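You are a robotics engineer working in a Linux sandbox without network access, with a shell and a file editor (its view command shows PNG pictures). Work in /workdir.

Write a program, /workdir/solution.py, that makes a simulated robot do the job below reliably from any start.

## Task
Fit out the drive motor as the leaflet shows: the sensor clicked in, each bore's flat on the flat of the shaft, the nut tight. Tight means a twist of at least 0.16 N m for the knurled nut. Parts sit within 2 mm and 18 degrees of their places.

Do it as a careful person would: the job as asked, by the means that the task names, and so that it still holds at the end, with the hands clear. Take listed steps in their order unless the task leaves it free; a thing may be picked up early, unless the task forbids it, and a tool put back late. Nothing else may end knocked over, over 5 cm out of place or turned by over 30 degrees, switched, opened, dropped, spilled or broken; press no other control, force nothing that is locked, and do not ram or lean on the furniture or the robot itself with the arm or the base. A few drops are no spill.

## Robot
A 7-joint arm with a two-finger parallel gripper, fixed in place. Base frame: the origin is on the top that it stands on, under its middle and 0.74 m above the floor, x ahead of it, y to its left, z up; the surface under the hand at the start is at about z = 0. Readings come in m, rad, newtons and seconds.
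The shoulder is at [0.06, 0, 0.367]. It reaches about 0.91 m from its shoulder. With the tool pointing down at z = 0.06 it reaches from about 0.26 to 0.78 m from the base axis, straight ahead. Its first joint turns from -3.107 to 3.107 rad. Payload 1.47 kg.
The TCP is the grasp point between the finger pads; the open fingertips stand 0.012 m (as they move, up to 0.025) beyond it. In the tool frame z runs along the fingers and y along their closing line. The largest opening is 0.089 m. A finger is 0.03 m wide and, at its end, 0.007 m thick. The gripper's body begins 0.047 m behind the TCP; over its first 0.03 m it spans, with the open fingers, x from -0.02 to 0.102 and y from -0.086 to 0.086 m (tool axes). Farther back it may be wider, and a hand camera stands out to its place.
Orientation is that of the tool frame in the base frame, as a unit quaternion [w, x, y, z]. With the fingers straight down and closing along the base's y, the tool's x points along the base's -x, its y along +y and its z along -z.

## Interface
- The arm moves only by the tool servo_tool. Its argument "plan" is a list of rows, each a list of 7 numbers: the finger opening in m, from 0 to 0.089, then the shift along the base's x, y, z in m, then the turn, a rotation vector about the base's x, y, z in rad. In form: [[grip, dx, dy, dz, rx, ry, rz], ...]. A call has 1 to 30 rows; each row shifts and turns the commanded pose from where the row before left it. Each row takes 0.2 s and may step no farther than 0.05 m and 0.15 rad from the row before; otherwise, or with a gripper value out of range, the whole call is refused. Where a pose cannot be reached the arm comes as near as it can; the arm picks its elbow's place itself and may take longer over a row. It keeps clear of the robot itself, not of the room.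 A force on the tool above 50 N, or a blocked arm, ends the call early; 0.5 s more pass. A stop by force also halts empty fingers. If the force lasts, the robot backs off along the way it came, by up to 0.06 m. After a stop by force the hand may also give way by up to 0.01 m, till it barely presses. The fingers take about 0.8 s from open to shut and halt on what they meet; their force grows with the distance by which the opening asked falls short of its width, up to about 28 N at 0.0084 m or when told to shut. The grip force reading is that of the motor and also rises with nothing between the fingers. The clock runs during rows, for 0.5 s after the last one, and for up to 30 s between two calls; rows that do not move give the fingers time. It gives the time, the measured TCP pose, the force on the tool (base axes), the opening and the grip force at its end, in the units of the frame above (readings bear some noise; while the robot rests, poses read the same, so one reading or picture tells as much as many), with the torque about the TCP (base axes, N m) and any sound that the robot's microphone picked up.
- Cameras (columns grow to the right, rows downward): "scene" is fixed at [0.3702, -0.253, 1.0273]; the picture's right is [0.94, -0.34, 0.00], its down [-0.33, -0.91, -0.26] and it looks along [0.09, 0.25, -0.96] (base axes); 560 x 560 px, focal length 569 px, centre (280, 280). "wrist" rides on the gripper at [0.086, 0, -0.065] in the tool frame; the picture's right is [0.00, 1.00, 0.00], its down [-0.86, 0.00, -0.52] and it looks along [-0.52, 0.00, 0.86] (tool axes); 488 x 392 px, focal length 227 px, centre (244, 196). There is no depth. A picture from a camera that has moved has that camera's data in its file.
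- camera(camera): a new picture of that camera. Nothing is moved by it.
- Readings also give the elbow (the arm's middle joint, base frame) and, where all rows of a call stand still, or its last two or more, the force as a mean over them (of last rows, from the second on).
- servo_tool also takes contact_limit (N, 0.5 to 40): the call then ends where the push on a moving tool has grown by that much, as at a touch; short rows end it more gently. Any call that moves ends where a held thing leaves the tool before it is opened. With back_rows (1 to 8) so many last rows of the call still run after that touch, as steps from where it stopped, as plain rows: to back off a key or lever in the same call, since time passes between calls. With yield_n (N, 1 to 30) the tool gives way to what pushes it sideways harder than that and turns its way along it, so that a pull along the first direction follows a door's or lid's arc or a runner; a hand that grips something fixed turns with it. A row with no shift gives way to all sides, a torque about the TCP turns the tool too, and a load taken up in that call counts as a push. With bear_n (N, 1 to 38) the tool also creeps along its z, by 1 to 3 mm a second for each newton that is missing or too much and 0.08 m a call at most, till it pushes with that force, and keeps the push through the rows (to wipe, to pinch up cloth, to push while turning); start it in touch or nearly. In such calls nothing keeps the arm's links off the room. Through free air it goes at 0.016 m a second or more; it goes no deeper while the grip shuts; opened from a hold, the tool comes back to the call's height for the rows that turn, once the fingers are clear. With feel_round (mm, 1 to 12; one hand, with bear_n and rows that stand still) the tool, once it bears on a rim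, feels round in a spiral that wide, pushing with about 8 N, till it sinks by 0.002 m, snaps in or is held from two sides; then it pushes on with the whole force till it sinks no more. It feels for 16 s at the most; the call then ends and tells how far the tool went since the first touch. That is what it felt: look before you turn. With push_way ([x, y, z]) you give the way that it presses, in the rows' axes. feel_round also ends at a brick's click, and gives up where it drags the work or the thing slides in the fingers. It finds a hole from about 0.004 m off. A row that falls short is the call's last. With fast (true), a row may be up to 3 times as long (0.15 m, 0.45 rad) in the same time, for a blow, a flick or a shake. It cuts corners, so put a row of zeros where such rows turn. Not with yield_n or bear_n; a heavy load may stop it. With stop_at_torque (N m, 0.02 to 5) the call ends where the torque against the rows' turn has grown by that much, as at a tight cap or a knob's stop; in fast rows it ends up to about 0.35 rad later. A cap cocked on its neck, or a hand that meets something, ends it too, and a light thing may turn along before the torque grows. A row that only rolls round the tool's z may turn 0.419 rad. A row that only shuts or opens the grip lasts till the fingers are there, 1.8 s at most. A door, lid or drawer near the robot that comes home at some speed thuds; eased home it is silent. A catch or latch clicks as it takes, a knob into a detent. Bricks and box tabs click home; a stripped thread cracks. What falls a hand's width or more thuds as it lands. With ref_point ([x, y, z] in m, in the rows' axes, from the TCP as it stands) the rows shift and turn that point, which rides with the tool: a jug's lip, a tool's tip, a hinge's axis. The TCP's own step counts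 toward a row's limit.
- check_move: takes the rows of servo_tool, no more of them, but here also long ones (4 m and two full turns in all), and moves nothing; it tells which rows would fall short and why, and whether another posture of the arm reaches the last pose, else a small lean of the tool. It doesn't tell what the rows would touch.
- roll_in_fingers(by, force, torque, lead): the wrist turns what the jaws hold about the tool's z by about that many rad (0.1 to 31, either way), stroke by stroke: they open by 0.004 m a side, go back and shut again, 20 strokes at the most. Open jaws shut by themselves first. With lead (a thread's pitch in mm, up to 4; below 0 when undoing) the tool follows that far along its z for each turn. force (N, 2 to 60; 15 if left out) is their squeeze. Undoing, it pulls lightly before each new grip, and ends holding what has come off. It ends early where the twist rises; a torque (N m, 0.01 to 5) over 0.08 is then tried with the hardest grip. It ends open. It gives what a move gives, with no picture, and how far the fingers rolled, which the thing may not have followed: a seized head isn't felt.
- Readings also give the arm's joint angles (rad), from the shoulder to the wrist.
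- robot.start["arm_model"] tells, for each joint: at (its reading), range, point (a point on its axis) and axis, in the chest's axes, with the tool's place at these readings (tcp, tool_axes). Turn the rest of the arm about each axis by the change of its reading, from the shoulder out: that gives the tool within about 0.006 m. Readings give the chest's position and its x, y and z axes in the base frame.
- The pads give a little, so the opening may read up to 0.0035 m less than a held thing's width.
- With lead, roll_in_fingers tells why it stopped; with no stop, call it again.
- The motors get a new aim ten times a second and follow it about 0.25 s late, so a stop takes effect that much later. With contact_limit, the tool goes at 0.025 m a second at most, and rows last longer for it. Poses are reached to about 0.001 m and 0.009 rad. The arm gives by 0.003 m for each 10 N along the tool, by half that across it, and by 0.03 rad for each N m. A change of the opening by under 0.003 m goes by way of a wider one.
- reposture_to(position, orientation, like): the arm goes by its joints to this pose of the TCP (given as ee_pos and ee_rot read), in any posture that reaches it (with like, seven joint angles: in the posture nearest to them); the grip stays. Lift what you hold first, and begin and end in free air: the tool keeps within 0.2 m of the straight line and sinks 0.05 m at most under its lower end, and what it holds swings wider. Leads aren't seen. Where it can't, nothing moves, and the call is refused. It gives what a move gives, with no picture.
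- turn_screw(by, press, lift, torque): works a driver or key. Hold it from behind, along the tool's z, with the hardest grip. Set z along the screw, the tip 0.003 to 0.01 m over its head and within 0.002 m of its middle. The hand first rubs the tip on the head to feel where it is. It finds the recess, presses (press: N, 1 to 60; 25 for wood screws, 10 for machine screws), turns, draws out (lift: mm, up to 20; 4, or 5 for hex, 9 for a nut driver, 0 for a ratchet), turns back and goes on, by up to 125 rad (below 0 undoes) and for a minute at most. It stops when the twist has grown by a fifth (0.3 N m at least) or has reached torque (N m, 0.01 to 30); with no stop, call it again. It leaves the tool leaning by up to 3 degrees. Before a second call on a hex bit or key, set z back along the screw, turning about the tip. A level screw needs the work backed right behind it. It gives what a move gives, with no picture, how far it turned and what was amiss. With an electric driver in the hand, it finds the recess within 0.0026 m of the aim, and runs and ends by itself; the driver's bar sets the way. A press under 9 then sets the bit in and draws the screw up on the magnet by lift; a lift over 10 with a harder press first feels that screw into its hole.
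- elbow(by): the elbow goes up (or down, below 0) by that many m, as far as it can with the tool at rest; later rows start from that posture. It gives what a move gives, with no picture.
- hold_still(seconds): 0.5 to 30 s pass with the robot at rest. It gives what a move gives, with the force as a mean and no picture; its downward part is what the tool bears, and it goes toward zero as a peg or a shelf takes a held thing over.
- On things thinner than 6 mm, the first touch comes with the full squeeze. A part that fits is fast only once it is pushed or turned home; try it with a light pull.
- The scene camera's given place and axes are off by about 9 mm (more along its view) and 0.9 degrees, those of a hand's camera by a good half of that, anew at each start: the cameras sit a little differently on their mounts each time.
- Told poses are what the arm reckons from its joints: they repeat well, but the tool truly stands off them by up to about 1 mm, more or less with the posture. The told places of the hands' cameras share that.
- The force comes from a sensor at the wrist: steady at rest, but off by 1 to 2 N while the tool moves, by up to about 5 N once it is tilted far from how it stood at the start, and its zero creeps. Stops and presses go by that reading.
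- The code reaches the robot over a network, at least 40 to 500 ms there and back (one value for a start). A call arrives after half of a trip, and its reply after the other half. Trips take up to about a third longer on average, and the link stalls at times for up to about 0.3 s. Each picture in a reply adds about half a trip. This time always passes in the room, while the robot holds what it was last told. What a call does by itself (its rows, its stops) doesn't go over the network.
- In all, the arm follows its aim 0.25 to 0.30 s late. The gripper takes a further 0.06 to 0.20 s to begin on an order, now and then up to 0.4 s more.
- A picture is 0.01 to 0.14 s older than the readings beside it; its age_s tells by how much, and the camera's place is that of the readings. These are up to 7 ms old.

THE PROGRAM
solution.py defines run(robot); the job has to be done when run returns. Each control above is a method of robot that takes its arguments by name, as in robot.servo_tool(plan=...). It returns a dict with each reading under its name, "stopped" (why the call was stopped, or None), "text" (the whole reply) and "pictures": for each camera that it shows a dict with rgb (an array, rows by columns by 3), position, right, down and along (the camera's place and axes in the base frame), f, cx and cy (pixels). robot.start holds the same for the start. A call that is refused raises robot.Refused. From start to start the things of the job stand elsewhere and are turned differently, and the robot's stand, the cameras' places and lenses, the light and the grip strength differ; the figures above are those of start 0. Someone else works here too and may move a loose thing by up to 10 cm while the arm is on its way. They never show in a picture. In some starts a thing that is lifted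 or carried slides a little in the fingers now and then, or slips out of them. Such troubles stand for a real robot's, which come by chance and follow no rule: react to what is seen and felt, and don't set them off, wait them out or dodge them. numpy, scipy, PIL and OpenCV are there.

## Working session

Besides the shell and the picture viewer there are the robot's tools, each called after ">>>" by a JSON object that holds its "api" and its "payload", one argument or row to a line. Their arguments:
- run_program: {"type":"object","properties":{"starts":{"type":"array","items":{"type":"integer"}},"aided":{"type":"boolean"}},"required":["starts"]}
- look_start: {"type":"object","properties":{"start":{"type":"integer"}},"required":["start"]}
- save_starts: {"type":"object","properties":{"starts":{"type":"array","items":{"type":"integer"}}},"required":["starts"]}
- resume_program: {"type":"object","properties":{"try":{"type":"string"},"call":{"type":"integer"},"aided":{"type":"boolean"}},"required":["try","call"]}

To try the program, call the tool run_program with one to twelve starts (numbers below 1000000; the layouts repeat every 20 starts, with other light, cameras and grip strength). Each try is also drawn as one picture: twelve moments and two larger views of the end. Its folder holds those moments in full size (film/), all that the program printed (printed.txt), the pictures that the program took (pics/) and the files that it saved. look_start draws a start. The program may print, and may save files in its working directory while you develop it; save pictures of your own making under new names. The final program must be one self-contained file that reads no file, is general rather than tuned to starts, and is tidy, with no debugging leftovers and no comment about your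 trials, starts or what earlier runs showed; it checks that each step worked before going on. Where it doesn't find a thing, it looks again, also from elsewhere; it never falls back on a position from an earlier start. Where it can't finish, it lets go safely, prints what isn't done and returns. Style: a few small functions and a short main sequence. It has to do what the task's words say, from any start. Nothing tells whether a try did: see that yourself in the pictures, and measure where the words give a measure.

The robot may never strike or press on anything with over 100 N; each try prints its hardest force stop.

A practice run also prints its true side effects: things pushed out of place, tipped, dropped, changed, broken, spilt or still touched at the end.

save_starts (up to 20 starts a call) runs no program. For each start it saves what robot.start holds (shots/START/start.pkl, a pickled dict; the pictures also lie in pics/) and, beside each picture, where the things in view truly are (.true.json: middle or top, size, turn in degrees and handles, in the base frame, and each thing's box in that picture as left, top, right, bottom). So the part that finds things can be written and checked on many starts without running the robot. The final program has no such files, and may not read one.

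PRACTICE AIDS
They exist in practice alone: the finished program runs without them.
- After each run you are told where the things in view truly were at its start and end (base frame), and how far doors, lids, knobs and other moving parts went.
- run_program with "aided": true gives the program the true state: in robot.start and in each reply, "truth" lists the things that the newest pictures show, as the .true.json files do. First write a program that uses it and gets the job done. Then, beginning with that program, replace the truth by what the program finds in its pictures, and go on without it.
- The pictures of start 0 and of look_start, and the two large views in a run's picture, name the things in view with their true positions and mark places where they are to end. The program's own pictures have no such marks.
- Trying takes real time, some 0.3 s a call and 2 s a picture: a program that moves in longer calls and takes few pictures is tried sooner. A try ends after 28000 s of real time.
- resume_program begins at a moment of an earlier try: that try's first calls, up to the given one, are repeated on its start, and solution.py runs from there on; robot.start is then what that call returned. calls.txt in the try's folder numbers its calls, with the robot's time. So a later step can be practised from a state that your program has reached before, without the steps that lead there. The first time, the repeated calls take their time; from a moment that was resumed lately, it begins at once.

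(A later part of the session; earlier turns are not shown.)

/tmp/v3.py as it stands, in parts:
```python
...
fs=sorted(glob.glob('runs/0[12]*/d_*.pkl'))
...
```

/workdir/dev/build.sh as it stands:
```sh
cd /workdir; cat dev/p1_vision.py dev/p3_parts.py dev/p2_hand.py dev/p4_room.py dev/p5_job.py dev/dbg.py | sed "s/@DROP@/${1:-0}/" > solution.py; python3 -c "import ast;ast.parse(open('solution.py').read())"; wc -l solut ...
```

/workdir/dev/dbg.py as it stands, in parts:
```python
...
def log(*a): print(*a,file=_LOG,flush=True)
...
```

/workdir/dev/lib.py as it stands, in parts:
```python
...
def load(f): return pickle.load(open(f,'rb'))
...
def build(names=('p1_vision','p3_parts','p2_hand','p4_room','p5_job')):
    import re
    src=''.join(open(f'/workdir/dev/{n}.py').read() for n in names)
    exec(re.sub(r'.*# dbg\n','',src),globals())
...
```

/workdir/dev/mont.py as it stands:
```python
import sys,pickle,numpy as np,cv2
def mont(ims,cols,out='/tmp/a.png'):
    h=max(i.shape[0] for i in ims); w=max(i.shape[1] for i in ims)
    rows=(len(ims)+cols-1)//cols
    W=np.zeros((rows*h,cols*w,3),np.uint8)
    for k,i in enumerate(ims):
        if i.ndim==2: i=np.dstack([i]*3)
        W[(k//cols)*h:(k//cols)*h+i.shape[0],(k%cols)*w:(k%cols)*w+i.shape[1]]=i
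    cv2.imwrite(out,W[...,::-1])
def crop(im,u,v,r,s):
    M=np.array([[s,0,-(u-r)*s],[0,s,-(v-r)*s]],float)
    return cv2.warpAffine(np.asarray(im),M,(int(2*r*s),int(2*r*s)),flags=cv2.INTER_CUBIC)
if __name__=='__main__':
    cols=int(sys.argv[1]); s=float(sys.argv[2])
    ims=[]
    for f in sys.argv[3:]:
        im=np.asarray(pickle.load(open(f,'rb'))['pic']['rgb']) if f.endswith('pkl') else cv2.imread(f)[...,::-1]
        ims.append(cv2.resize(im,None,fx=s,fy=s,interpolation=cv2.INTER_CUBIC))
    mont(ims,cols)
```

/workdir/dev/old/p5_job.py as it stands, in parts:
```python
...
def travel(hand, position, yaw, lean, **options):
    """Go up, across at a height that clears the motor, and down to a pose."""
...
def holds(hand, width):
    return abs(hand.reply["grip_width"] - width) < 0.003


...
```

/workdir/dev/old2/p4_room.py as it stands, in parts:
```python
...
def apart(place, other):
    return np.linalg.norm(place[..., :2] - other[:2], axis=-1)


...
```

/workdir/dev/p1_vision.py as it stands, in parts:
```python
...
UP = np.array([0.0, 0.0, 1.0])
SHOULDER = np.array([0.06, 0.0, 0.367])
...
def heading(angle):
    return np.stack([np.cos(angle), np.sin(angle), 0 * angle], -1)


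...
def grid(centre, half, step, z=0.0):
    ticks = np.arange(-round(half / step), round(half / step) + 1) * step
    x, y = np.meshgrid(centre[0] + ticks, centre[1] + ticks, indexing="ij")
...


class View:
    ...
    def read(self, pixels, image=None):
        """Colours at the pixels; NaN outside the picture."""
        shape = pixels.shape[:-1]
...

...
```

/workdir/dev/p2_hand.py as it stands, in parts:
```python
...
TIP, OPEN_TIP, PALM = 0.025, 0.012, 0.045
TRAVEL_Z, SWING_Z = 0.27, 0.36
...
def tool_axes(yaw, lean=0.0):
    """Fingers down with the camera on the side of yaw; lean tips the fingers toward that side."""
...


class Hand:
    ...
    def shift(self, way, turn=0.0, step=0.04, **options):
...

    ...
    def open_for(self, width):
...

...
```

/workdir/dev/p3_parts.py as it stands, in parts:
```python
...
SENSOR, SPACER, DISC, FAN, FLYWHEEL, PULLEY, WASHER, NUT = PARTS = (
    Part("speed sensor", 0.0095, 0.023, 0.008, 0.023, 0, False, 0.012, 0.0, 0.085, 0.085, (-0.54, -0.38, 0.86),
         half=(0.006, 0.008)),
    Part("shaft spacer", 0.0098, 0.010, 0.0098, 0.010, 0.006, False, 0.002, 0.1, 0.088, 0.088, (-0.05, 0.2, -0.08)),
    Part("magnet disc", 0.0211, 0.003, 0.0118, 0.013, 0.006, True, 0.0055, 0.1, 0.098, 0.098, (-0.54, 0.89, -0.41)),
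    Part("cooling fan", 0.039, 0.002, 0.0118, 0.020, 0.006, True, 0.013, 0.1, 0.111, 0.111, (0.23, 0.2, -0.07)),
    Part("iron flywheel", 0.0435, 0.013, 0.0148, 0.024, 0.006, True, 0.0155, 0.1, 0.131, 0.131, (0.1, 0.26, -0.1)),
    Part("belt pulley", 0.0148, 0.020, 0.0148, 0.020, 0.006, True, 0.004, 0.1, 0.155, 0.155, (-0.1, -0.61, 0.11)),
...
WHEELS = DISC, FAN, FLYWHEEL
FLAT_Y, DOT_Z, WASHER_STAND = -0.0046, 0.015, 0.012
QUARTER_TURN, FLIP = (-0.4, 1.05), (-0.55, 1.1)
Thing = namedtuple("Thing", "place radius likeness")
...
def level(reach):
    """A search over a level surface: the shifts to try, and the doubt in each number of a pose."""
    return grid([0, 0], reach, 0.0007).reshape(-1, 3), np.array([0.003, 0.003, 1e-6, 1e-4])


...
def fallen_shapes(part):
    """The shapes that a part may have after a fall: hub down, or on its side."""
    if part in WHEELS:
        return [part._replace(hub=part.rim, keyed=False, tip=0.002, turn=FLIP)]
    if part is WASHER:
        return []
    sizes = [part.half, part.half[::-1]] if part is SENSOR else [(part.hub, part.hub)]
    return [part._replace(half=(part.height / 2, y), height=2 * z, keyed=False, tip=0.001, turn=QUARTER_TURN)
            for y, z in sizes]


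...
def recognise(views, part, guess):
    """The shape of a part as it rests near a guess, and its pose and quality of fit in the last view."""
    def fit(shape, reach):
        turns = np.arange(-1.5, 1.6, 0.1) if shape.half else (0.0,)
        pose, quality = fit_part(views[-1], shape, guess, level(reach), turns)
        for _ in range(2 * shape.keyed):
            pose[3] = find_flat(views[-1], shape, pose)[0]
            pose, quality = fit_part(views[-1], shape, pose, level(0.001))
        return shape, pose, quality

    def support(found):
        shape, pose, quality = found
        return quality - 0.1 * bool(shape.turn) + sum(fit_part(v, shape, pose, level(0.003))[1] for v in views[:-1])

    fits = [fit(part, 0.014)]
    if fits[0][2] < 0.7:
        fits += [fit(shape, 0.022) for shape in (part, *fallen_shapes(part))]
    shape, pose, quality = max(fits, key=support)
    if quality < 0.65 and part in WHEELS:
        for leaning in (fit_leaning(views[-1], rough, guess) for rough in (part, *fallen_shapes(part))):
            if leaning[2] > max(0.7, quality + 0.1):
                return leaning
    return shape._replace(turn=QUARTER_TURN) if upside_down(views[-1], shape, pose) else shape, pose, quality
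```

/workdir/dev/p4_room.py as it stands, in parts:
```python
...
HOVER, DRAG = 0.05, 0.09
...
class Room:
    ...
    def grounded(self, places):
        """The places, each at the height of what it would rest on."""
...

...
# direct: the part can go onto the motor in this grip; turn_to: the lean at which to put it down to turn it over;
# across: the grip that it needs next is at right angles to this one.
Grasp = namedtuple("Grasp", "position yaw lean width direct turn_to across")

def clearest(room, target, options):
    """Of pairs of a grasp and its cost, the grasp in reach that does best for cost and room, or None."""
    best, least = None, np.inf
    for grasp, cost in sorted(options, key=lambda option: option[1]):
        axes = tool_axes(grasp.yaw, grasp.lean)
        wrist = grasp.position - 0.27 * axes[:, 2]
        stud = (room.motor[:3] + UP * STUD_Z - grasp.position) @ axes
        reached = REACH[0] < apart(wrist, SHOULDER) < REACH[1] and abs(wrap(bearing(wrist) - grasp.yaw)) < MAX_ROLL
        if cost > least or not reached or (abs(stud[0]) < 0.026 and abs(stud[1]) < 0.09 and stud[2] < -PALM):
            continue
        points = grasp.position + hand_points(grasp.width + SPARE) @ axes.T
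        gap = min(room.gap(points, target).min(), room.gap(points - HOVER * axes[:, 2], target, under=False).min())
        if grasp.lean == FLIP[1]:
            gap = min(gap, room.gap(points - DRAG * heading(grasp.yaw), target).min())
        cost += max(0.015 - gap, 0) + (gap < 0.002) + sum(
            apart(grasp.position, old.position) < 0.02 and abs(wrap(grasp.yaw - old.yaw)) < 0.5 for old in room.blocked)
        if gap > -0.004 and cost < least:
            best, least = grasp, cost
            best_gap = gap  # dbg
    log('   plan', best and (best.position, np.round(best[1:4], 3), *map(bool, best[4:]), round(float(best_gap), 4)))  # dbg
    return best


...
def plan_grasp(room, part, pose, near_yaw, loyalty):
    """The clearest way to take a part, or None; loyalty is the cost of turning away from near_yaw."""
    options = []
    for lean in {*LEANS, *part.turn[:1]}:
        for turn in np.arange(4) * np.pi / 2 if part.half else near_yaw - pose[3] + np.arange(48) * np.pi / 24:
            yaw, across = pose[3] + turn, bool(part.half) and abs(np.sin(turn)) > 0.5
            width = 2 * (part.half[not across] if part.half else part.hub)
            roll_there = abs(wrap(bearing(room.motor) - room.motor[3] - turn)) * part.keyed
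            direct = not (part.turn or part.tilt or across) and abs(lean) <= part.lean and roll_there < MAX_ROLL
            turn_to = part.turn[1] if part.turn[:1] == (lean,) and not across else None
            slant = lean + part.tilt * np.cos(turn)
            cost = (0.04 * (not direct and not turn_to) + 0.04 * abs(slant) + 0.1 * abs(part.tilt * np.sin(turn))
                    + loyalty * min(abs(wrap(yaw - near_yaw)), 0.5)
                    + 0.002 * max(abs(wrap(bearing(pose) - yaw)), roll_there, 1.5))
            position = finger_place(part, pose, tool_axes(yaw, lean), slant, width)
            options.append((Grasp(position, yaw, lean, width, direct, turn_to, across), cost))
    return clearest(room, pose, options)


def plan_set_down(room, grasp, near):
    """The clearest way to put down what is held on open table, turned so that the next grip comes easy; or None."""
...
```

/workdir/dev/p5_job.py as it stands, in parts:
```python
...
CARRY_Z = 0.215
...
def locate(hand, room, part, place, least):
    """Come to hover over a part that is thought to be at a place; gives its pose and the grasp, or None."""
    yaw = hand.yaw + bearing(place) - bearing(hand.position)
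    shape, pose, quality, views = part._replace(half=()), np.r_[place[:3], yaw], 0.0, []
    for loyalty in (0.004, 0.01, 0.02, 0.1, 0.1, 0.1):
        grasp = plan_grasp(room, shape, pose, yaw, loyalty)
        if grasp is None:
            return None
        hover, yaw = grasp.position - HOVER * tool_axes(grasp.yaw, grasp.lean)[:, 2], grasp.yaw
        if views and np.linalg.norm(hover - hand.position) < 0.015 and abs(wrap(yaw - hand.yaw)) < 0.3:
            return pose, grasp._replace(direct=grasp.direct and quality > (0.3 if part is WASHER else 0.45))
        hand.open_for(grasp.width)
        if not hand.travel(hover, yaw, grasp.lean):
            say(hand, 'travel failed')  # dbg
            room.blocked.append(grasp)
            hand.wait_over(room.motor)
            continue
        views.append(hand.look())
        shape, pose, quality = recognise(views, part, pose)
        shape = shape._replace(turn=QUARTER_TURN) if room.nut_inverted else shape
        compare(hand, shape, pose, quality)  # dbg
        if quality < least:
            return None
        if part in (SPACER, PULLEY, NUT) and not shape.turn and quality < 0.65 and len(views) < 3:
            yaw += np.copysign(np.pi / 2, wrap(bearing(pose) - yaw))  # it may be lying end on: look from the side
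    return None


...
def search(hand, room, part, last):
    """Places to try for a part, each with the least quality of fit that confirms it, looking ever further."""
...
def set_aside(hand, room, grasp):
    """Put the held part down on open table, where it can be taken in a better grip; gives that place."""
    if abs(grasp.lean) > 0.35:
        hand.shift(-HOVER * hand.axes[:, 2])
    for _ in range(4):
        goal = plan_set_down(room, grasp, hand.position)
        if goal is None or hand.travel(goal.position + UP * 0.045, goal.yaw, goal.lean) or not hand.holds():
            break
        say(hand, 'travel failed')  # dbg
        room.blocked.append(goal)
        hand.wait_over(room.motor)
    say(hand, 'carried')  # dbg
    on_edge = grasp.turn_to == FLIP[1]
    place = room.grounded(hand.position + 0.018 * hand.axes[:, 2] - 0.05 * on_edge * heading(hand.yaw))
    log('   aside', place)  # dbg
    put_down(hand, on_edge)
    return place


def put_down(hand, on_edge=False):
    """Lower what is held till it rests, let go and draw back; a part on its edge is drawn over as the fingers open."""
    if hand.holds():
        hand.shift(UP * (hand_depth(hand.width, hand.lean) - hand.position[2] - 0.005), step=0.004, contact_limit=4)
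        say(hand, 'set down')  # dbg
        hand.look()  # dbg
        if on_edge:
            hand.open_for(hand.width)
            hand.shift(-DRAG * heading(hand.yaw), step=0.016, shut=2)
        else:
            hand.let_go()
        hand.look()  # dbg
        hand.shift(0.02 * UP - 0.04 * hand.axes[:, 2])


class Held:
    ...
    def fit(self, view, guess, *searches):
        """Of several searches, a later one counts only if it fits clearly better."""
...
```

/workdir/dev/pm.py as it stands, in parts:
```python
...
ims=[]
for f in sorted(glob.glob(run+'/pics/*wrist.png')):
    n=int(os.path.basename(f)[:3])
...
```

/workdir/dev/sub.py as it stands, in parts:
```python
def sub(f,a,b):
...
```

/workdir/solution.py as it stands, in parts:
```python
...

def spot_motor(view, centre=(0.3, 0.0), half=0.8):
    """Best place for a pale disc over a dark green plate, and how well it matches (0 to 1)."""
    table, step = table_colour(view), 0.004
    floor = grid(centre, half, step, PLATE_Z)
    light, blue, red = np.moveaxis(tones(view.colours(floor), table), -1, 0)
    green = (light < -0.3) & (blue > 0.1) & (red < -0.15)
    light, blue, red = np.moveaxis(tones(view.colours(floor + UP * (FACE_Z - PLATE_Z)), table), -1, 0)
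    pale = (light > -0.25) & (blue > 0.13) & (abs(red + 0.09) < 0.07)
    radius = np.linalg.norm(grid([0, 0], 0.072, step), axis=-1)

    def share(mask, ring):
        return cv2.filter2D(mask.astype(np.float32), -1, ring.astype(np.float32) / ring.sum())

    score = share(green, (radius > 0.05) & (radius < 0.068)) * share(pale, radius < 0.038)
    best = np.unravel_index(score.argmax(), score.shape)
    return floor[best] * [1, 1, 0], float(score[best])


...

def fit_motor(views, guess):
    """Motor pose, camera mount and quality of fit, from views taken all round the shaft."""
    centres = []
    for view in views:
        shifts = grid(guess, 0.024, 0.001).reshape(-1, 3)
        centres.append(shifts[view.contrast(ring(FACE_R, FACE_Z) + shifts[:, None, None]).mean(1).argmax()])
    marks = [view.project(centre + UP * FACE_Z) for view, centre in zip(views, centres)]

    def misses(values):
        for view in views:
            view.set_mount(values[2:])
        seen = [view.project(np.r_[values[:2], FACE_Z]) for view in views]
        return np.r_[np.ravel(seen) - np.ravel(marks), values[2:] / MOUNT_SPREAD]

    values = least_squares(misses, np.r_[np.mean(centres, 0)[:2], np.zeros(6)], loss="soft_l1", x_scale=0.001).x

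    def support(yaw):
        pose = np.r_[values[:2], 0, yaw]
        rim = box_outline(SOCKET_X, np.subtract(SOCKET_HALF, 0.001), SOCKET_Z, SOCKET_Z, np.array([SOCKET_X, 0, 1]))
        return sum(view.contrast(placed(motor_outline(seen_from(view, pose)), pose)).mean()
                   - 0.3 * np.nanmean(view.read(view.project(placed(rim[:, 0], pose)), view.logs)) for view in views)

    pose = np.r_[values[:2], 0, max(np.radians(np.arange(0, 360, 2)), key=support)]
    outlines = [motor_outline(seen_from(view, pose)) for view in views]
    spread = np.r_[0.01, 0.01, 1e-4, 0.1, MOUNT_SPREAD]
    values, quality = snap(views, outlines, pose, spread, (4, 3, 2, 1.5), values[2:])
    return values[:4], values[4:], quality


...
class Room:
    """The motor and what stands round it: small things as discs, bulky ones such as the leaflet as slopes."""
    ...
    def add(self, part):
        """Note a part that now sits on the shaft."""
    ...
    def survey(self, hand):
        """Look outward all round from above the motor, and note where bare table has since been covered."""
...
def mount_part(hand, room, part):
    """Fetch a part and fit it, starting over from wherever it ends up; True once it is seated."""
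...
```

```bash
cd /workdir; python3 - <<'E'
import re,collections
ev={l.split()[0]:l for l in open('/tmp/ev.txt')}
rows=[]
for d in open('/tmp/fw.txt').read().split():
    run=d.split('/')[1]; t=open(d+'log.txt').read()
    seg=t.split('iron flywheel 0')[1]; seg=re.split(r'\n(?=[a-z])',seg)[0]
    if 'PUT' in seg or 'askew' in seg or 'gripped' not in seg: continue
    pre,post=seg.split('gripped',1)
    pl=re.findall(r'plan \(array\(\[([^\]]*)\]\), array\(\[([^\]]*)\]',pre)
    if not pl: continue
    lean=float(pl[-1][1].split(',')[1]); z=float(re.search(r'p=\[([^\]]*)\]',post)[1].split(',')[2])
    e=ev.get(run,''); fw=[s for s in e.split('|') if 'flywheel0' in s][0]
    others=sum(('LEFT' in s or bool(re.search(r'SLID\[[^\]]*\]t',s) and re.search(r'-[3-9]\.\d +-?\d+\.\d\]',s))) for s in e.split('|') if 'flywheel' not in s)
    m=re.search(r'true in hand \[([^\]]*)\]',post)
    rows.append((lean,run,z,'LEFT' in fw,'SLID' in fw,others,m and m[1]))
c=collections.defaultdict(list)
for r in rows: c[r[0]].append(r)
for k in sorted(c): print(k,len(c[k]),'left',sum(r[3] for r in c[k]),'slid',sum(r[4] for r in c[k]))
for r in sorted(rows):
    if r[3] or r[4]: print(r)
E
```

```text
-0.2 2 left 1 slid 0
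-0.1 10 left 3 slid 1
0.0 35 left 3 slid 4
0.1 1 left 0 slid 0
0.2 10 left 3 slid 0
(-0.2, '019_start44', 0.0425, True, False, 3, None)
(-0.1, '021_start45', 0.041, True, False, 4, ' -0.3   0.1 -41. ')
(-0.1, '023_start60', 0.0414, True, False, 1, ' -2.3  -0.4 -41.4')
(-0.1, '038_start100', 0.0418, False, True, 1, ' -1.9   0.3 -41.8')
(-0.1, '038_start80', 0.0427, True, False, 0, ' -0.7   0.2 -42.7')
(0.0, '019_start47', 0.0405, True, False, 0, ' -1.1  -0.6 -40.5')
(0.0, '022_start49', 0.0409, True, False, 2, '  0.4   1.1 -40.9')
(0.0, '024_start70', 0.0404, True, True, 0, '  0.2   0.4 -40.4')
(0.0, '024_start76', 0.0403, False, True, 0, '  0.2  -0.5 -40.3')
(0.0, '024_start77', 0.0405, False, True, 1, ' -1.9  -0.5 -40.5')
(0.0, '038_start96', 0.04, False, True, 0, ' -0.3  -0.4 -40. ')
(0.2, '039_start74', 0.0439, True, False, 1, None)
(0.2, '041_start74', 0.0427, True, False, 0, None)
(0.2, '057_start174', 0.042, True, False, 0, None)
```

```bash
cd /workdir/dev; mkdir -p old6; cp p*.py old6/; python3 - <<'E'
from sub import sub
# parts
sub('p3_parts.py','0.024, 0.006, True, 0.0155, 0.1,','0.024, 0.006, True, 0.014, 0.1,')
sub('p3_parts.py','QUARTER_TURN, FLIP = (-0.4, 1.05), (-0.55, 1.1)','QUARTER_TURN, FLIP, TOPPLE = (-0.4, 1.05), (-0.55, 1.1), (0.0, 0.0)')
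sub('p3_parts.py','grid([0, 0], reach, 0.0007).reshape','grid([0, 0], reach, max(0.0007, reach / 44)).reshape')
sub('p3_parts.py','''    """The shapes that a part may have after a fall: hub down, or on its side."""
    if part in WHEELS:
        return [part._replace(hub=part.rim, keyed=False, tip=0.002, turn=FLIP)]
''','''    """The shapes that a part may have after a fall: hub down, standing on its rim, or on its side."""
    if part in WHEELS:
        hub_down = part._replace(hub=part.rim, keyed=False, tip=0.002, turn=FLIP)
        on_rim = hub_down._replace(half=(part.deck / 2, part.rim), height=2 * part.rim, tip=0.062, turn=TOPPLE)
        return [hub_down, on_rim] if part is FLYWHEEL else [hub_down]
''')
sub('p3_parts.py','fits += [fit(shape, 0.022) for shape','fits += [fit(shape, max(0.022, 1.2 * part.rim)) for shape')
sub('p3_parts.py','for rough in (part, *fallen_shapes(part))):','for rough in (part, fallen_shapes(part)[0])):')
# room
sub('p4_room.py','''# across: the grip that it needs next is at right angles to this one.
Grasp = namedtuple("Grasp", "position yaw lean width direct turn_to across")''','''# across: the fingers close along the part's length; part: its shape as it rests.
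Grasp = namedtuple("Grasp", "position yaw lean width direct turn_to across part")''')
sub('p4_room.py','turn_to, across), cost','turn_to, across, part), cost')
sub('p4_room.py','''            width = 2 * (part.half[not across]''','''            if part.turn == TOPPLE and not across:
                continue
            width = 2 * (part.half[not across]''')
sub('p4_room.py','''        cost += max(0.015 - gap, 0) + (gap < 0.002) + sum(''','''        forearm = wrist + np.linspace(0, 0.5, 8)[:, None] * (SHOULDER - wrist)
        cost += (wrist[2] < 0.22) * max(0.1 - apart(forearm, room.motor).min(), 0)
        cost += max(0.015 - gap, 0) + (gap < 0.002) + sum(''')
sub('p4_room.py','*map(bool, best[4:])','*map(bool, best[4:7])')
# job
sub('p5_job.py','''        hover, yaw = grasp.position - HOVER * tool_axes(grasp.yaw, grasp.lean)[:, 2], grasp.yaw
''','''        hover, yaw = grasp.position - HOVER * tool_axes(grasp.yaw, grasp.lean)[:, 2], grasp.yaw
        if part is FLYWHEEL and not views:
            hover += UP * part.rim  # it may be standing on its rim
''')
sub('p5_job.py','''    for _ in range(4):
        goal = plan_set_down(room, grasp, hand.position)
        if goal is None or hand.travel(goal.position + UP * 0.045, goal.yaw, goal.lean) or not hand.holds():
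            break
''','''    over, height = UP * (0.04 + grasp.part.tip), max(TRAVEL_Z, CARRY_Z + TIP + grasp.part.tip)
    for _ in range(4):
        goal = plan_set_down(room, grasp, hand.position)
        if goal is None or hand.travel(goal.position + over, goal.yaw, goal.lean, height) or not hand.holds():
            break
''')
sub('p5_job.py','''    on_edge = grasp.turn_to == FLIP[1]
    place = room.grounded(hand.position + 0.018 * hand.axes[:, 2] - 0.05 * on_edge * heading(hand.yaw))
    log('   aside', place)  # dbg
    put_down(hand, on_edge)
''','''    drag = DRAG * (hand.axes[:, 1] * (grasp.part.turn == TOPPLE) - heading(hand.yaw) * (grasp.turn_to == FLIP[1]))
    place = room.grounded(hand.position + 0.018 * hand.axes[:, 2] + 0.7 * drag)
    log('   aside', place)  # dbg
    put_down(hand, drag)
''')
sub('p5_job.py','''def put_down(hand, on_edge=False):
    """Lower what is held till it rests, let go and draw back; a part on its edge is drawn over as the fingers open."""''','''def put_down(hand, drag=0.0):
    """Lower what is held till it rests, let go and draw back; a drag as the fingers open tips it off its edge."""''')
sub('p5_job.py','''        if on_edge:
            hand.open_for(hand.width)
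            hand.shift(-DRAG * heading(hand.yaw), step=0.016, shut=2)''','''        if np.any(drag):
            hand.open_for(hand.width)
            hand.shift(drag, step=0.016, shut=2)''')
E
cd ..; sh dev/build.sh 0; for r in 021_start45 024_start70 057_start175; do echo $r; grep -n "iron flywheel\|belt pulley 0" runs/$r/log.txt | tr '\n' ' '; awk '/iron flywheel 0/,/belt pulley 0/' runs/$r/log.txt | grep "t=" | cut -c1-130 | head -7; head -3 runs/$r/log.txt | tail -1; head -1 runs/$r/printed.txt; done
```

```text
1165 solution.py
021_start45
157:iron flywheel 0 172:iron flywheel 1 182:belt pulley 0    gripped: t=725.6 p=[0.1542, 0.2852, 0.041] F=[0.1, 0.5, -0.9] w=0.0294 q=[0.7, 0.4, 0.4, 2.7, -0.7, 0.3, 0.5]
   carried: t=732.5 p=[0.4091, 0.2801, 0.2597] F=[0.3, -0.4, -1.0] w=0.0 q=[0.2, 0.1, 0.5, 2.1, -0.1, 1.0, -0.0] heard: thud stopp
motor [0.4197 0.2781 0.     0.0018] [ 0.0014  0.0022 -0.0012 -0.0008 -0.0041  0.0035] 0.831946755407654
kinds ttp-st-t
024_start70
79:iron flywheel 0 91:iron flywheel 1    gripped: t=283.7 p=[0.2786, -0.0199, 0.0404] F=[0.6, -0.6, -0.4] w=0.0301 q=[-0.2, 0.3, 0.3, 3.0, 0.4, -0.2, 1.0]
   carried: t=290.7 p=[0.4586, -0.2052, 0.2553] F=[-0.2, -0.1, -5.9] w=0.0301 q=[0.0, 0.0, -0.5, 2.2, 0.0, 0.9, 1.0]
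   carried: t=295.9 p=[0.4592, -0.2083, 0.2755] F=[-0.4, -0.8, -0.5] w=0.0 q=[-0.0, -0.0, -0.5, 2.2, -0.0, 0.9, -0.5] heard: thud 
motor [ 0.4595 -0.2059  0.      5.481 ] [-0.0068 -0.0014  0.0071  0.0058  0.0074 -0.    ] 0.8322368421052632
Not fitted: iron flywheel, belt pulley, thrust washer, knurled nut
057_start175
191:iron flywheel 0 197:iron flywheel 1 212:iron flywheel 2 242:belt pulley 0    gripped: t=801.3 p=[0.2987, -0.1884, 0.0397] F=[-1.3, -1.5, 2.9] w=0.0288 q=[-0.6, 0.3, -0.0, 2.8, 0.0, 0.0, -0.3]
   gripped: t=872.3 p=[0.6255, 0.031, 0.02] F=[-0.3, -0.1, 0.7] w=0.0877 q=[-0.6, 0.9, 0.6, 2.1, 0.4, -0.1, 1.7]
   carried: t=891.5 p=[0.656, -0.0852, 0.0688] F=[0.0, -0.2, -5.8] w=0.0877 q=[-1.1, 1.7, 1.3, 1.1, -0.4, 1.3, -1.8]
   set down: t=893.8 p=[0.6559, -0.085, 0.0444] F=[-0.1, -0.1, -3.6] w=0.0877 q=[-1.1, 1.8, 1.2, 1.1, -0.4, 1.3, -1.9] stopped in 
   travel failed: t=911.4 p=[0.6568, -0.1215, 0.1363] F=[1.0, -1.1, 4.3] w=0.0456 q=[-0.3, 0.7, 0.1, 1.6, -0.1, 0.8, -1.7] stopped
   no grip: t=931.2 p=[0.6579, -0.1031, 0.041] F=[-0.7, -1.7, 3.3] w=0.0237 q=[-0.2, 0.9, 0.1, 1.6, -0.1, 0.7, 0.2]
   travel failed: t=964.4 p=[0.6933, -0.1035, 0.1074] F=[-0.2, -0.1, 1.1] w=0.0472 q=[0.1, 0.9, -0.3, 1.4, 0.3, 0.9, -2.9] stops s
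motor [ 0.4234 -0.098   0.      5.4954] [-0.0031  0.008   0.003   0.0032 -0.0019  0.0056] 0.8355263157894737
kinds ddd-dd-d
```

```bash
cd /workdir; cat > dev/refit.py <<'E'
"""Practice only: refit motor, mount and the first survey from a run's first pictures, for resuming in debug builds."""
import sys,glob,json,cv2,pickle,os,numpy as np
src=open('/workdir/dev/final_v2.py').read(); G={}; exec(src,G)
def pic(f):
    j=json.load(open(f.replace('.png','.json'))); j['rgb']=cv2.imread(f)[...,::-1].copy(); return j
run=sys.argv[1]; fs=sorted(glob.glob(run+'/pics/*wrist.png'))
guess,score=G['spot_motor'](G['View'](pic(fs[2])))
motor,mount,q=G['fit_motor']([G['View'](pic(f)) for f in fs[3:7]],guess)
class H:
    def wait_over(s,p): pass
    def look_round(s,*a,**k): return [G['View'](pic(f),mount) for f in fs[7:13]]
room=G['Room'](motor); room.survey(H())
print(motor,mount,q,room.bare_at_first.mean(),file=sys.stderr); pickle.dump((motor,mount,int(sys.argv[2]),room.bare_at_first),open('/workdir/dev/known.pkl','wb'))
E
cat > dev/resume.sh <<'E'
# usage: resume.sh RUN NPARTS_DONE [LAST]  -> debug build that goes on from there with a known motor
cd /workdir; sh dev/build.sh 0; python3 dev/refit.py $1 $2 >/dev/null
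python3 - "${3:-8}" >> solution.py <<'P'
import pickle,sys,numpy as np,zlib
m,mt,n,bare=pickle.load(open('/workdir/dev/known.pkl','rb'))
print(f'''
def fit_out(hand,left):
    import zlib
    hand.mount=np.array({mt.tolist()}); room=Room(np.array({m.tolist()}))
    room.bare_at_first=np.frombuffer(zlib.decompress({zlib.compress(bare.tobytes())!r}),bool).reshape({bare.shape})
    for p in PARTS[1:{n}]: room.add(p)
    del left[:{n}]; del left[{int(sys.argv[1])-n}:]
    room.survey(hand)
    while left and mount_part(hand, room, left[0]): left.pop(0)
''')
P
E
sh dev/resume.sh runs/057_start175 4 5; awk '$2>893 && $2<903' runs/057_start175/calls.txt;  awk '$2>295 && $2<304' runs/024_start70/calls.txt; awk '$2>732 && $2<740' runs/021_start45/calls.txt
```

```text
1165 solution.py
537 893.8 s servo_tool
538 893.8 s camera
539 895.8 s servo_tool
540 895.9 s camera
541 897.0 s servo_tool
542 900.2 s servo_tool
543 902.4 s reposture_to
171 295.9 s servo_tool
172 296.9 s servo_tool
173 299.1 s servo_tool
174 300.5 s servo_tool
175 301.6 s servo_tool
176 303.7 s servo_tool
361 732.5 s servo_tool
362 734.2 s servo_tool
363 735.6 s servo_tool
364 737.0 s servo_tool
365 738.8 s servo_tool
366 739.2 s camera[ 4.23427096e-01 -9.80193488e-02  2.38213880e-06  5.49539883e+00] [-0.00312712  0.0079926   0.00295284  0.00318725 -0.00187547  0.00559585] 0.8355263157894737 0.4460303187649599
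```

>>> {"api": "resume_program", "payload": {
  "try": "057_start175",
  "call": 542,
  "aided": true
}}

```text
start 175: the program ran to its end; ended at 1126 s after 124 calls; force stops 0; side effects: none; picture: runs/058_start175/film.png
truly, at the start (base frame, m): shaft spacer middle [0.365, 0.154, 0.005], turned -141.0 degrees; magnet disc middle [0.494, -0.357, 0.007], turned 146.0 degrees; cooling fan middle [0.684, -0.177, 0.01], turned -114.0 degrees; iron flywheel middle [0.3, -0.189, 0.012], turned -1.0 degrees; belt pulley middle [0.315, 0.008, 0.01], turned 169.0 degrees; thrust washer middle [0.544, -0.29, 0.014], turned -45.0 degrees; speed sensor middle [0.436, 0.069, 0.012], turned -110.0 degrees; knurled nut middle [0.505, 0.001, 0.007], turned 118.0 degrees; motor leaflet middle [0.656, 0.143, 0.133], turned -44.0 degrees
truly, at the end (base frame, m): iron flywheel middle [0.424, -0.099, 0.143], turned -43.0 degrees; belt pulley middle [0.315, 0.008, 0.01], turned 169.0 degrees; thrust washer middle [0.544, -0.291, 0.014], turned -46.0 degrees; knurled nut middle [0.505, 0.001, 0.007], turned 118.0 degrees; motor leaflet middle [0.678, 0.168, 0.133], turned -43.0 degrees
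All parts are on and the nut is tight.
```

```bash
cd /workdir; cut -c1-170 runs/058_start175/log.txt | head -50; sh dev/resume.sh runs/024_start70 4 5
```

```text
   guess
iron flywheel 0
   note ([0.658, -0.112, 0.043], 90, 12) [array([ 0.6884, -0.113 ,  0.    ])]
   guess
   plan (array([ 0.6884, -0.113 ,  0.039 ]), array([5.821, 0.   , 0.03 ]), True, False, False, 0.0096)
   #13 seen-true(hand axes) [-11.3  -5.6  18. ] yaw 89.2 q 0.66 true in hand [ -27.2  -12.9 -150.8] 12.2 tilt 90 askew 
   plan (array([ 0.6454, -0.112 ,  0.087 ]), array([6.024, 0.   , 0.013]), False, False, True, 0.038)
   #14 seen-true(hand axes) [-67.3  35.5  18. ] yaw 70.0 q 0.66 true in hand [  11.7    3.6 -154.9] 1.1 tilt 90 askew 
   plan (array([ 0.6022, -0.0603,  0.087 ]), array([5.689, 0.   , 0.013]), False, False, True, 0.0584)
   #15 seen-true(hand axes) [-12.1   4.1  18. ] yaw 91.1 q 0.44 true in hand [  74.7  -10.9 -155.2] 20.3 tilt 90 askew 
   plan (array([ 0.6503, -0.1018,  0.087 ]), array([6.057, 0.   , 0.013]), False, False, True, 0.038)
   #16 seen-true(hand axes) [ 2.3  8.8 18. ] yaw 89.9 q 0.34 true in hand [  10.3   -7.1 -154.1] -0.7 tilt 90 askew 
   comb [ 0.6884 -0.113 ] 0.52
   comb [ 0.4234 -0.098 ] 0.57
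   note ([0.658, -0.112, 0.043], 90, 30) [array([ 0.6834, -0.108 ,  0.    ])]
   guess
   plan (array([ 0.6834, -0.108 ,  0.039 ]), array([2.55, 0.  , 0.03]), True, False, False, 0.0139)
   #31 seen-true(hand axes) [-0.8  4.2 18. ] yaw 89.7 q 0.56 true in hand [  19.4   17.7 -151. ] -160.0 tilt 90 askew 
   plan (array([ 0.6563, -0.1159,  0.087 ]), array([6.034, 0.   , 0.013]), False, False, True, 0.038)
   #32 seen-true(hand axes) [-2.5 -5.6 18. ] yaw 91.4 q 0.58 true in hand [   0.4    5.2 -154.8] 0.3 tilt 90 askew 
   plan (array([ 0.6542, -0.1168,  0.087 ]), array([6.064, 0.   , 0.013]), False, False, True, 0.038)
   gripped: t=1079.7 p=[0.6543, -0.1168, 0.0875] F=[-0.2, -0.6, 0.6] w=0.0128 q=[0.5, 1.1, -0.9, 1.6, 1.0, 1.0, -0.5]
   plan (array([ 0.6234, -0.008 ,  0.025 ]), array([-0.014,  0.   ,  0.013]), False, False, True, 0.034)
   carried: t=1085.2 p=[0.6236, -0.0087, 0.1259] F=[-0.3, 0.0, -5.7] w=0.0128 q=[0.8, 0.9, -1.0, 1.8, 0.9, 1.0, -0.5]
   aside [ 0.6229 -0.0716  0.    ]
   set down: t=1088.2 p=[0.6237, -0.0087, 0.0872] F=[-0.3, -0.4, -5.4] w=0.0128 q=[0.7, 0.9, -0.9, 1.8, 0.9, 0.9, -0.6] stopped in row 12: the force on the tool changed b
iron flywheel 1
   plan (array([ 0.6229, -0.0716,  0.039 ]), array([0.032, 0.   , 0.03 ]), True, False, False, 0.0268)
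   #35 seen-true(hand axes) [-1.   1.9  0. ] yaw -1.0 q 0.93 true in hand [   1.4   -2.6 -132.2] 45.2 tilt 0  
   plan (array([ 0.624 , -0.0722,  0.039 ]), array([0.032, 0.   , 0.03 ]), True, False, False, 0.0257)
   #36 seen-true(hand axes) [-1.1  1.5  0. ] yaw -2.0 q 0.85 true in hand [  1.2  -2.1 -89. ] 45.2 tilt 0  
   plan (array([ 0.6238, -0.0726,  0.039 ]), array([0.032, 0.   , 0.03 ]), True, False, False, 0.0258)
   gripped: t=1109.0 p=[0.6238, -0.0729, 0.0384] F=[-0.1, -1.9, 0.3] w=0.0301 q=[-0.1, 0.8, -0.0, 1.8, 0.0, 0.6, -0.2]
   #37 seen-true(hand axes) [-1.3  1.3  0. ] yaw -2.0 q 0.69 true in hand [  1.2  -0.1 -38.4] 45.2 tilt 0  
   carried: t=1114.9 p=[0.4229, -0.099, 0.2533] F=[-0.3, -0.3, -5.5] w=0.0301 q=[-0.0, -0.2, -0.2, 2.5, -0.1, 0.9, 1.3]
   #38 seen-true(hand axes) [-1.9 -0.4  0. ] yaw -2.2 q -1 true in hand [  1.    0.1 -38.3] 45.4 tilt 0  
   #38 seen-true(hand axes) [-1.9 -0.4  0.1] yaw -2.2 q 0.49 true in hand [  1.    0.1 -38.3] 45.4 tilt 0  
   off goal [-0.886  -0.1149  0.1136] -0.07614801432626693
   down 0.1692: t=1120.8 p=[0.4236, -0.0984, 0.1693] F=[-0.7, 0.4, -2.9] w=0.0301 q=[-0.0, -0.0, -0.2, 2.6, -0.0, 0.6, 1.3]
   released: t=1123.8 p=[0.4237, -0.0984, 0.1683] F=[-0.5, -0.4, 0.2] w=0.0435 q=[-0.0, -0.0, -0.2, 2.6, -0.0, 0.6, 1.3]
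   #40 seen-true(hand axes) [ 0.3 -0.4  1.9] yaw -2.1 q 0.87 true in hand [   0.1    0.8 -103.8] 45.3 tilt 0  
1165 solution.py[ 4.59484527e-01 -2.05884881e-01  1.16520517e-06  5.48101560e+00] [-6.76906135e-03 -1.40476356e-03  7.12939247e-03  5.84558412e-03
  7.40389238e-03 -2.56767801e-05] 0.8322368421052632 0.4542115728017629
```

>>> {"api": "resume_program", "payload": {
  "try": "024_start70",
  "call": 172,
  "aided": true
}}

```text
start 70: the program ran to its end; ended at 655 s after 187 calls; force stops 0; side effects: none; picture: runs/059_start70/film.png
truly, at the start (base frame, m): shaft spacer middle [0.435, -0.029, 0.005], turned -6.0 degrees; magnet disc middle [0.67, -0.314, 0.007], turned -112.0 degrees; cooling fan middle [0.514, -0.481, 0.01], turned 77.0 degrees; iron flywheel middle [0.28, -0.02, 0.012], turned -35.0 degrees; belt pulley middle [0.403, 0.033, 0.01], turned -53.0 degrees; thrust washer middle [0.58, -0.396, 0.014], turned -45.0 degrees; speed sensor middle [0.564, -0.304, 0.012], turned 99.0 degrees; knurled nut middle [0.284, -0.148, 0.007], turned -103.0 degrees
truly, at the end (base frame, m): cooling fan middle [0.459, -0.205, 0.121], turned -44.0 degrees; iron flywheel middle [0.303, -0.028, 0.043], turned -179.0 degrees; thrust washer middle [0.58, -0.396, 0.014], turned -45.0 degrees; knurled nut middle [0.284, -0.148, 0.007], turned -103.0 degrees; motor leaflet middle [0.618, 0.065, 0.133], turned -50.0 degrees
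Not fitted: iron flywheel
```

```bash
cd /workdir; cut -c1-170 runs/059_start70/log.txt | head -50; python3 dev/mont.py 5 0.75 $(ls runs/058_start175/d_0{13,14,15,16,31,32}_*.pkl) $(ls runs/059_start70/d_*locate.pkl | head -9)
```

```text
   guess
iron flywheel 0
   note ([0.184, -0.038, 0.041], 90, 12) [array([ 0.1795, -0.0009,  0.    ])]
   guess
   plan (array([ 0.1846, -0.0025,  0.0429]), array([ 5.978, -0.4  ,  0.03 ]), False, False, False, 0.013)
   #13 seen-true(hand axes) [-29.6 -16.3  16. ] yaw -34.0 q 0.35 true in hand [ -10.1  -34.2 -148.5] 28.5 tilt 90  
   comb [ 0.1795 -0.0009] 0.59
   comb [ 0.4595 -0.2059] 0.57
   note ([0.184, -0.038, 0.041], 90, 27) [array([ 0.1795, -0.0009,  0.    ])]
   guess
   plan (array([0.1845, 0.001 , 0.0429]), array([ 6.637, -0.4  ,  0.03 ]), False, False, False, 0.0148)
   #28 seen-true(hand axes) [ 2.4  4.5 16. ] yaw 88.9 q 0.68 true in hand [ -33.7  -36.5 -148.8] -9.1 tilt 90 askew 
   plan (array([ 0.1943, -0.0313,  0.0909]), array([ 6.456, -0.4  ,  0.013]), False, False, True, 0.0302)
   #29 seen-true(hand axes) [ 2.4  4.  16. ] yaw 89.0 q 0.71 true in hand [ -30.7   -4.5 -153.3] 0.7 tilt 90 askew 
   plan (array([ 0.1953, -0.0319,  0.0909]), array([ 6.458, -0.4  ,  0.013]), False, False, True, 0.0311)
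   gripped: t=470.4 p=[0.1947, -0.032, 0.0911] F=[-0.6, 1.0, 0.0] w=0.0131 q=[-0.0, -0.1, -0.1, 3.1, -0.2, 0.6, -0.1]
   plan (array([ 0.2193, -0.2793,  0.0289]), array([-1.053, -0.4  ,  0.013]), False, False, True, 0.0765)
   carried: t=472.7 p=[0.2144, -0.029, 0.1373] F=[0.2, 0.6, 0.1] w=0.0 q=[0.0, -0.3, -0.1, 3.0, -0.2, 0.9, -0.1] stopped in row 1: the held thing left the tool; the comma
   aside [ 0.2188 -0.0922  0.    ]
iron flywheel 1
   plan (array([ 0.2237, -0.093 ,  0.0415]), array([-0.161, -0.2  ,  0.03 ]), False, False, False, 0.0341)
   #30 seen-true(hand axes) [-127.4  -35.8   16. ] yaw -114.7 q 0.27 true in hand [  58.1   76.9 -149.6] -169.7 tilt 90 askew 
   plan (array([ 0.1804, -0.0466,  0.0909]), array([ 5.87 , -0.4  ,  0.013]), False, False, True, 0.0128)
   #31 seen-true(hand axes) [-148.3  -91.5   16. ] yaw -114.7 q 0.47 true in hand [  85.5   66.6 -153.2] -155.3 tilt 90 askew 
   plan (array([ 0.137 , -0.0524,  0.0206]), array([ 6.262, -0.55 ,  0.087]), False, True, False, -0.0009)
   #32 seen-true(hand axes) [-218.4  -66.5   16. ] yaw -80.7 q 0.49 true in hand [139.4  28.1 -78.7] -177.6 tilt 90 askew 
   plan None
   note ([0.303, -0.028, 0.043], 90, 38) []
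   guess
   comb [ 0.4595 -0.2059] 0.56
   comb [ 0.2188 -0.0922] 0.56
   note ([0.303, -0.028, 0.043], 90, 52) []
   guess
   comb [ 0.4595 -0.2059] 0.55
   comb [ 0.2188 -0.0922] 0.54
```

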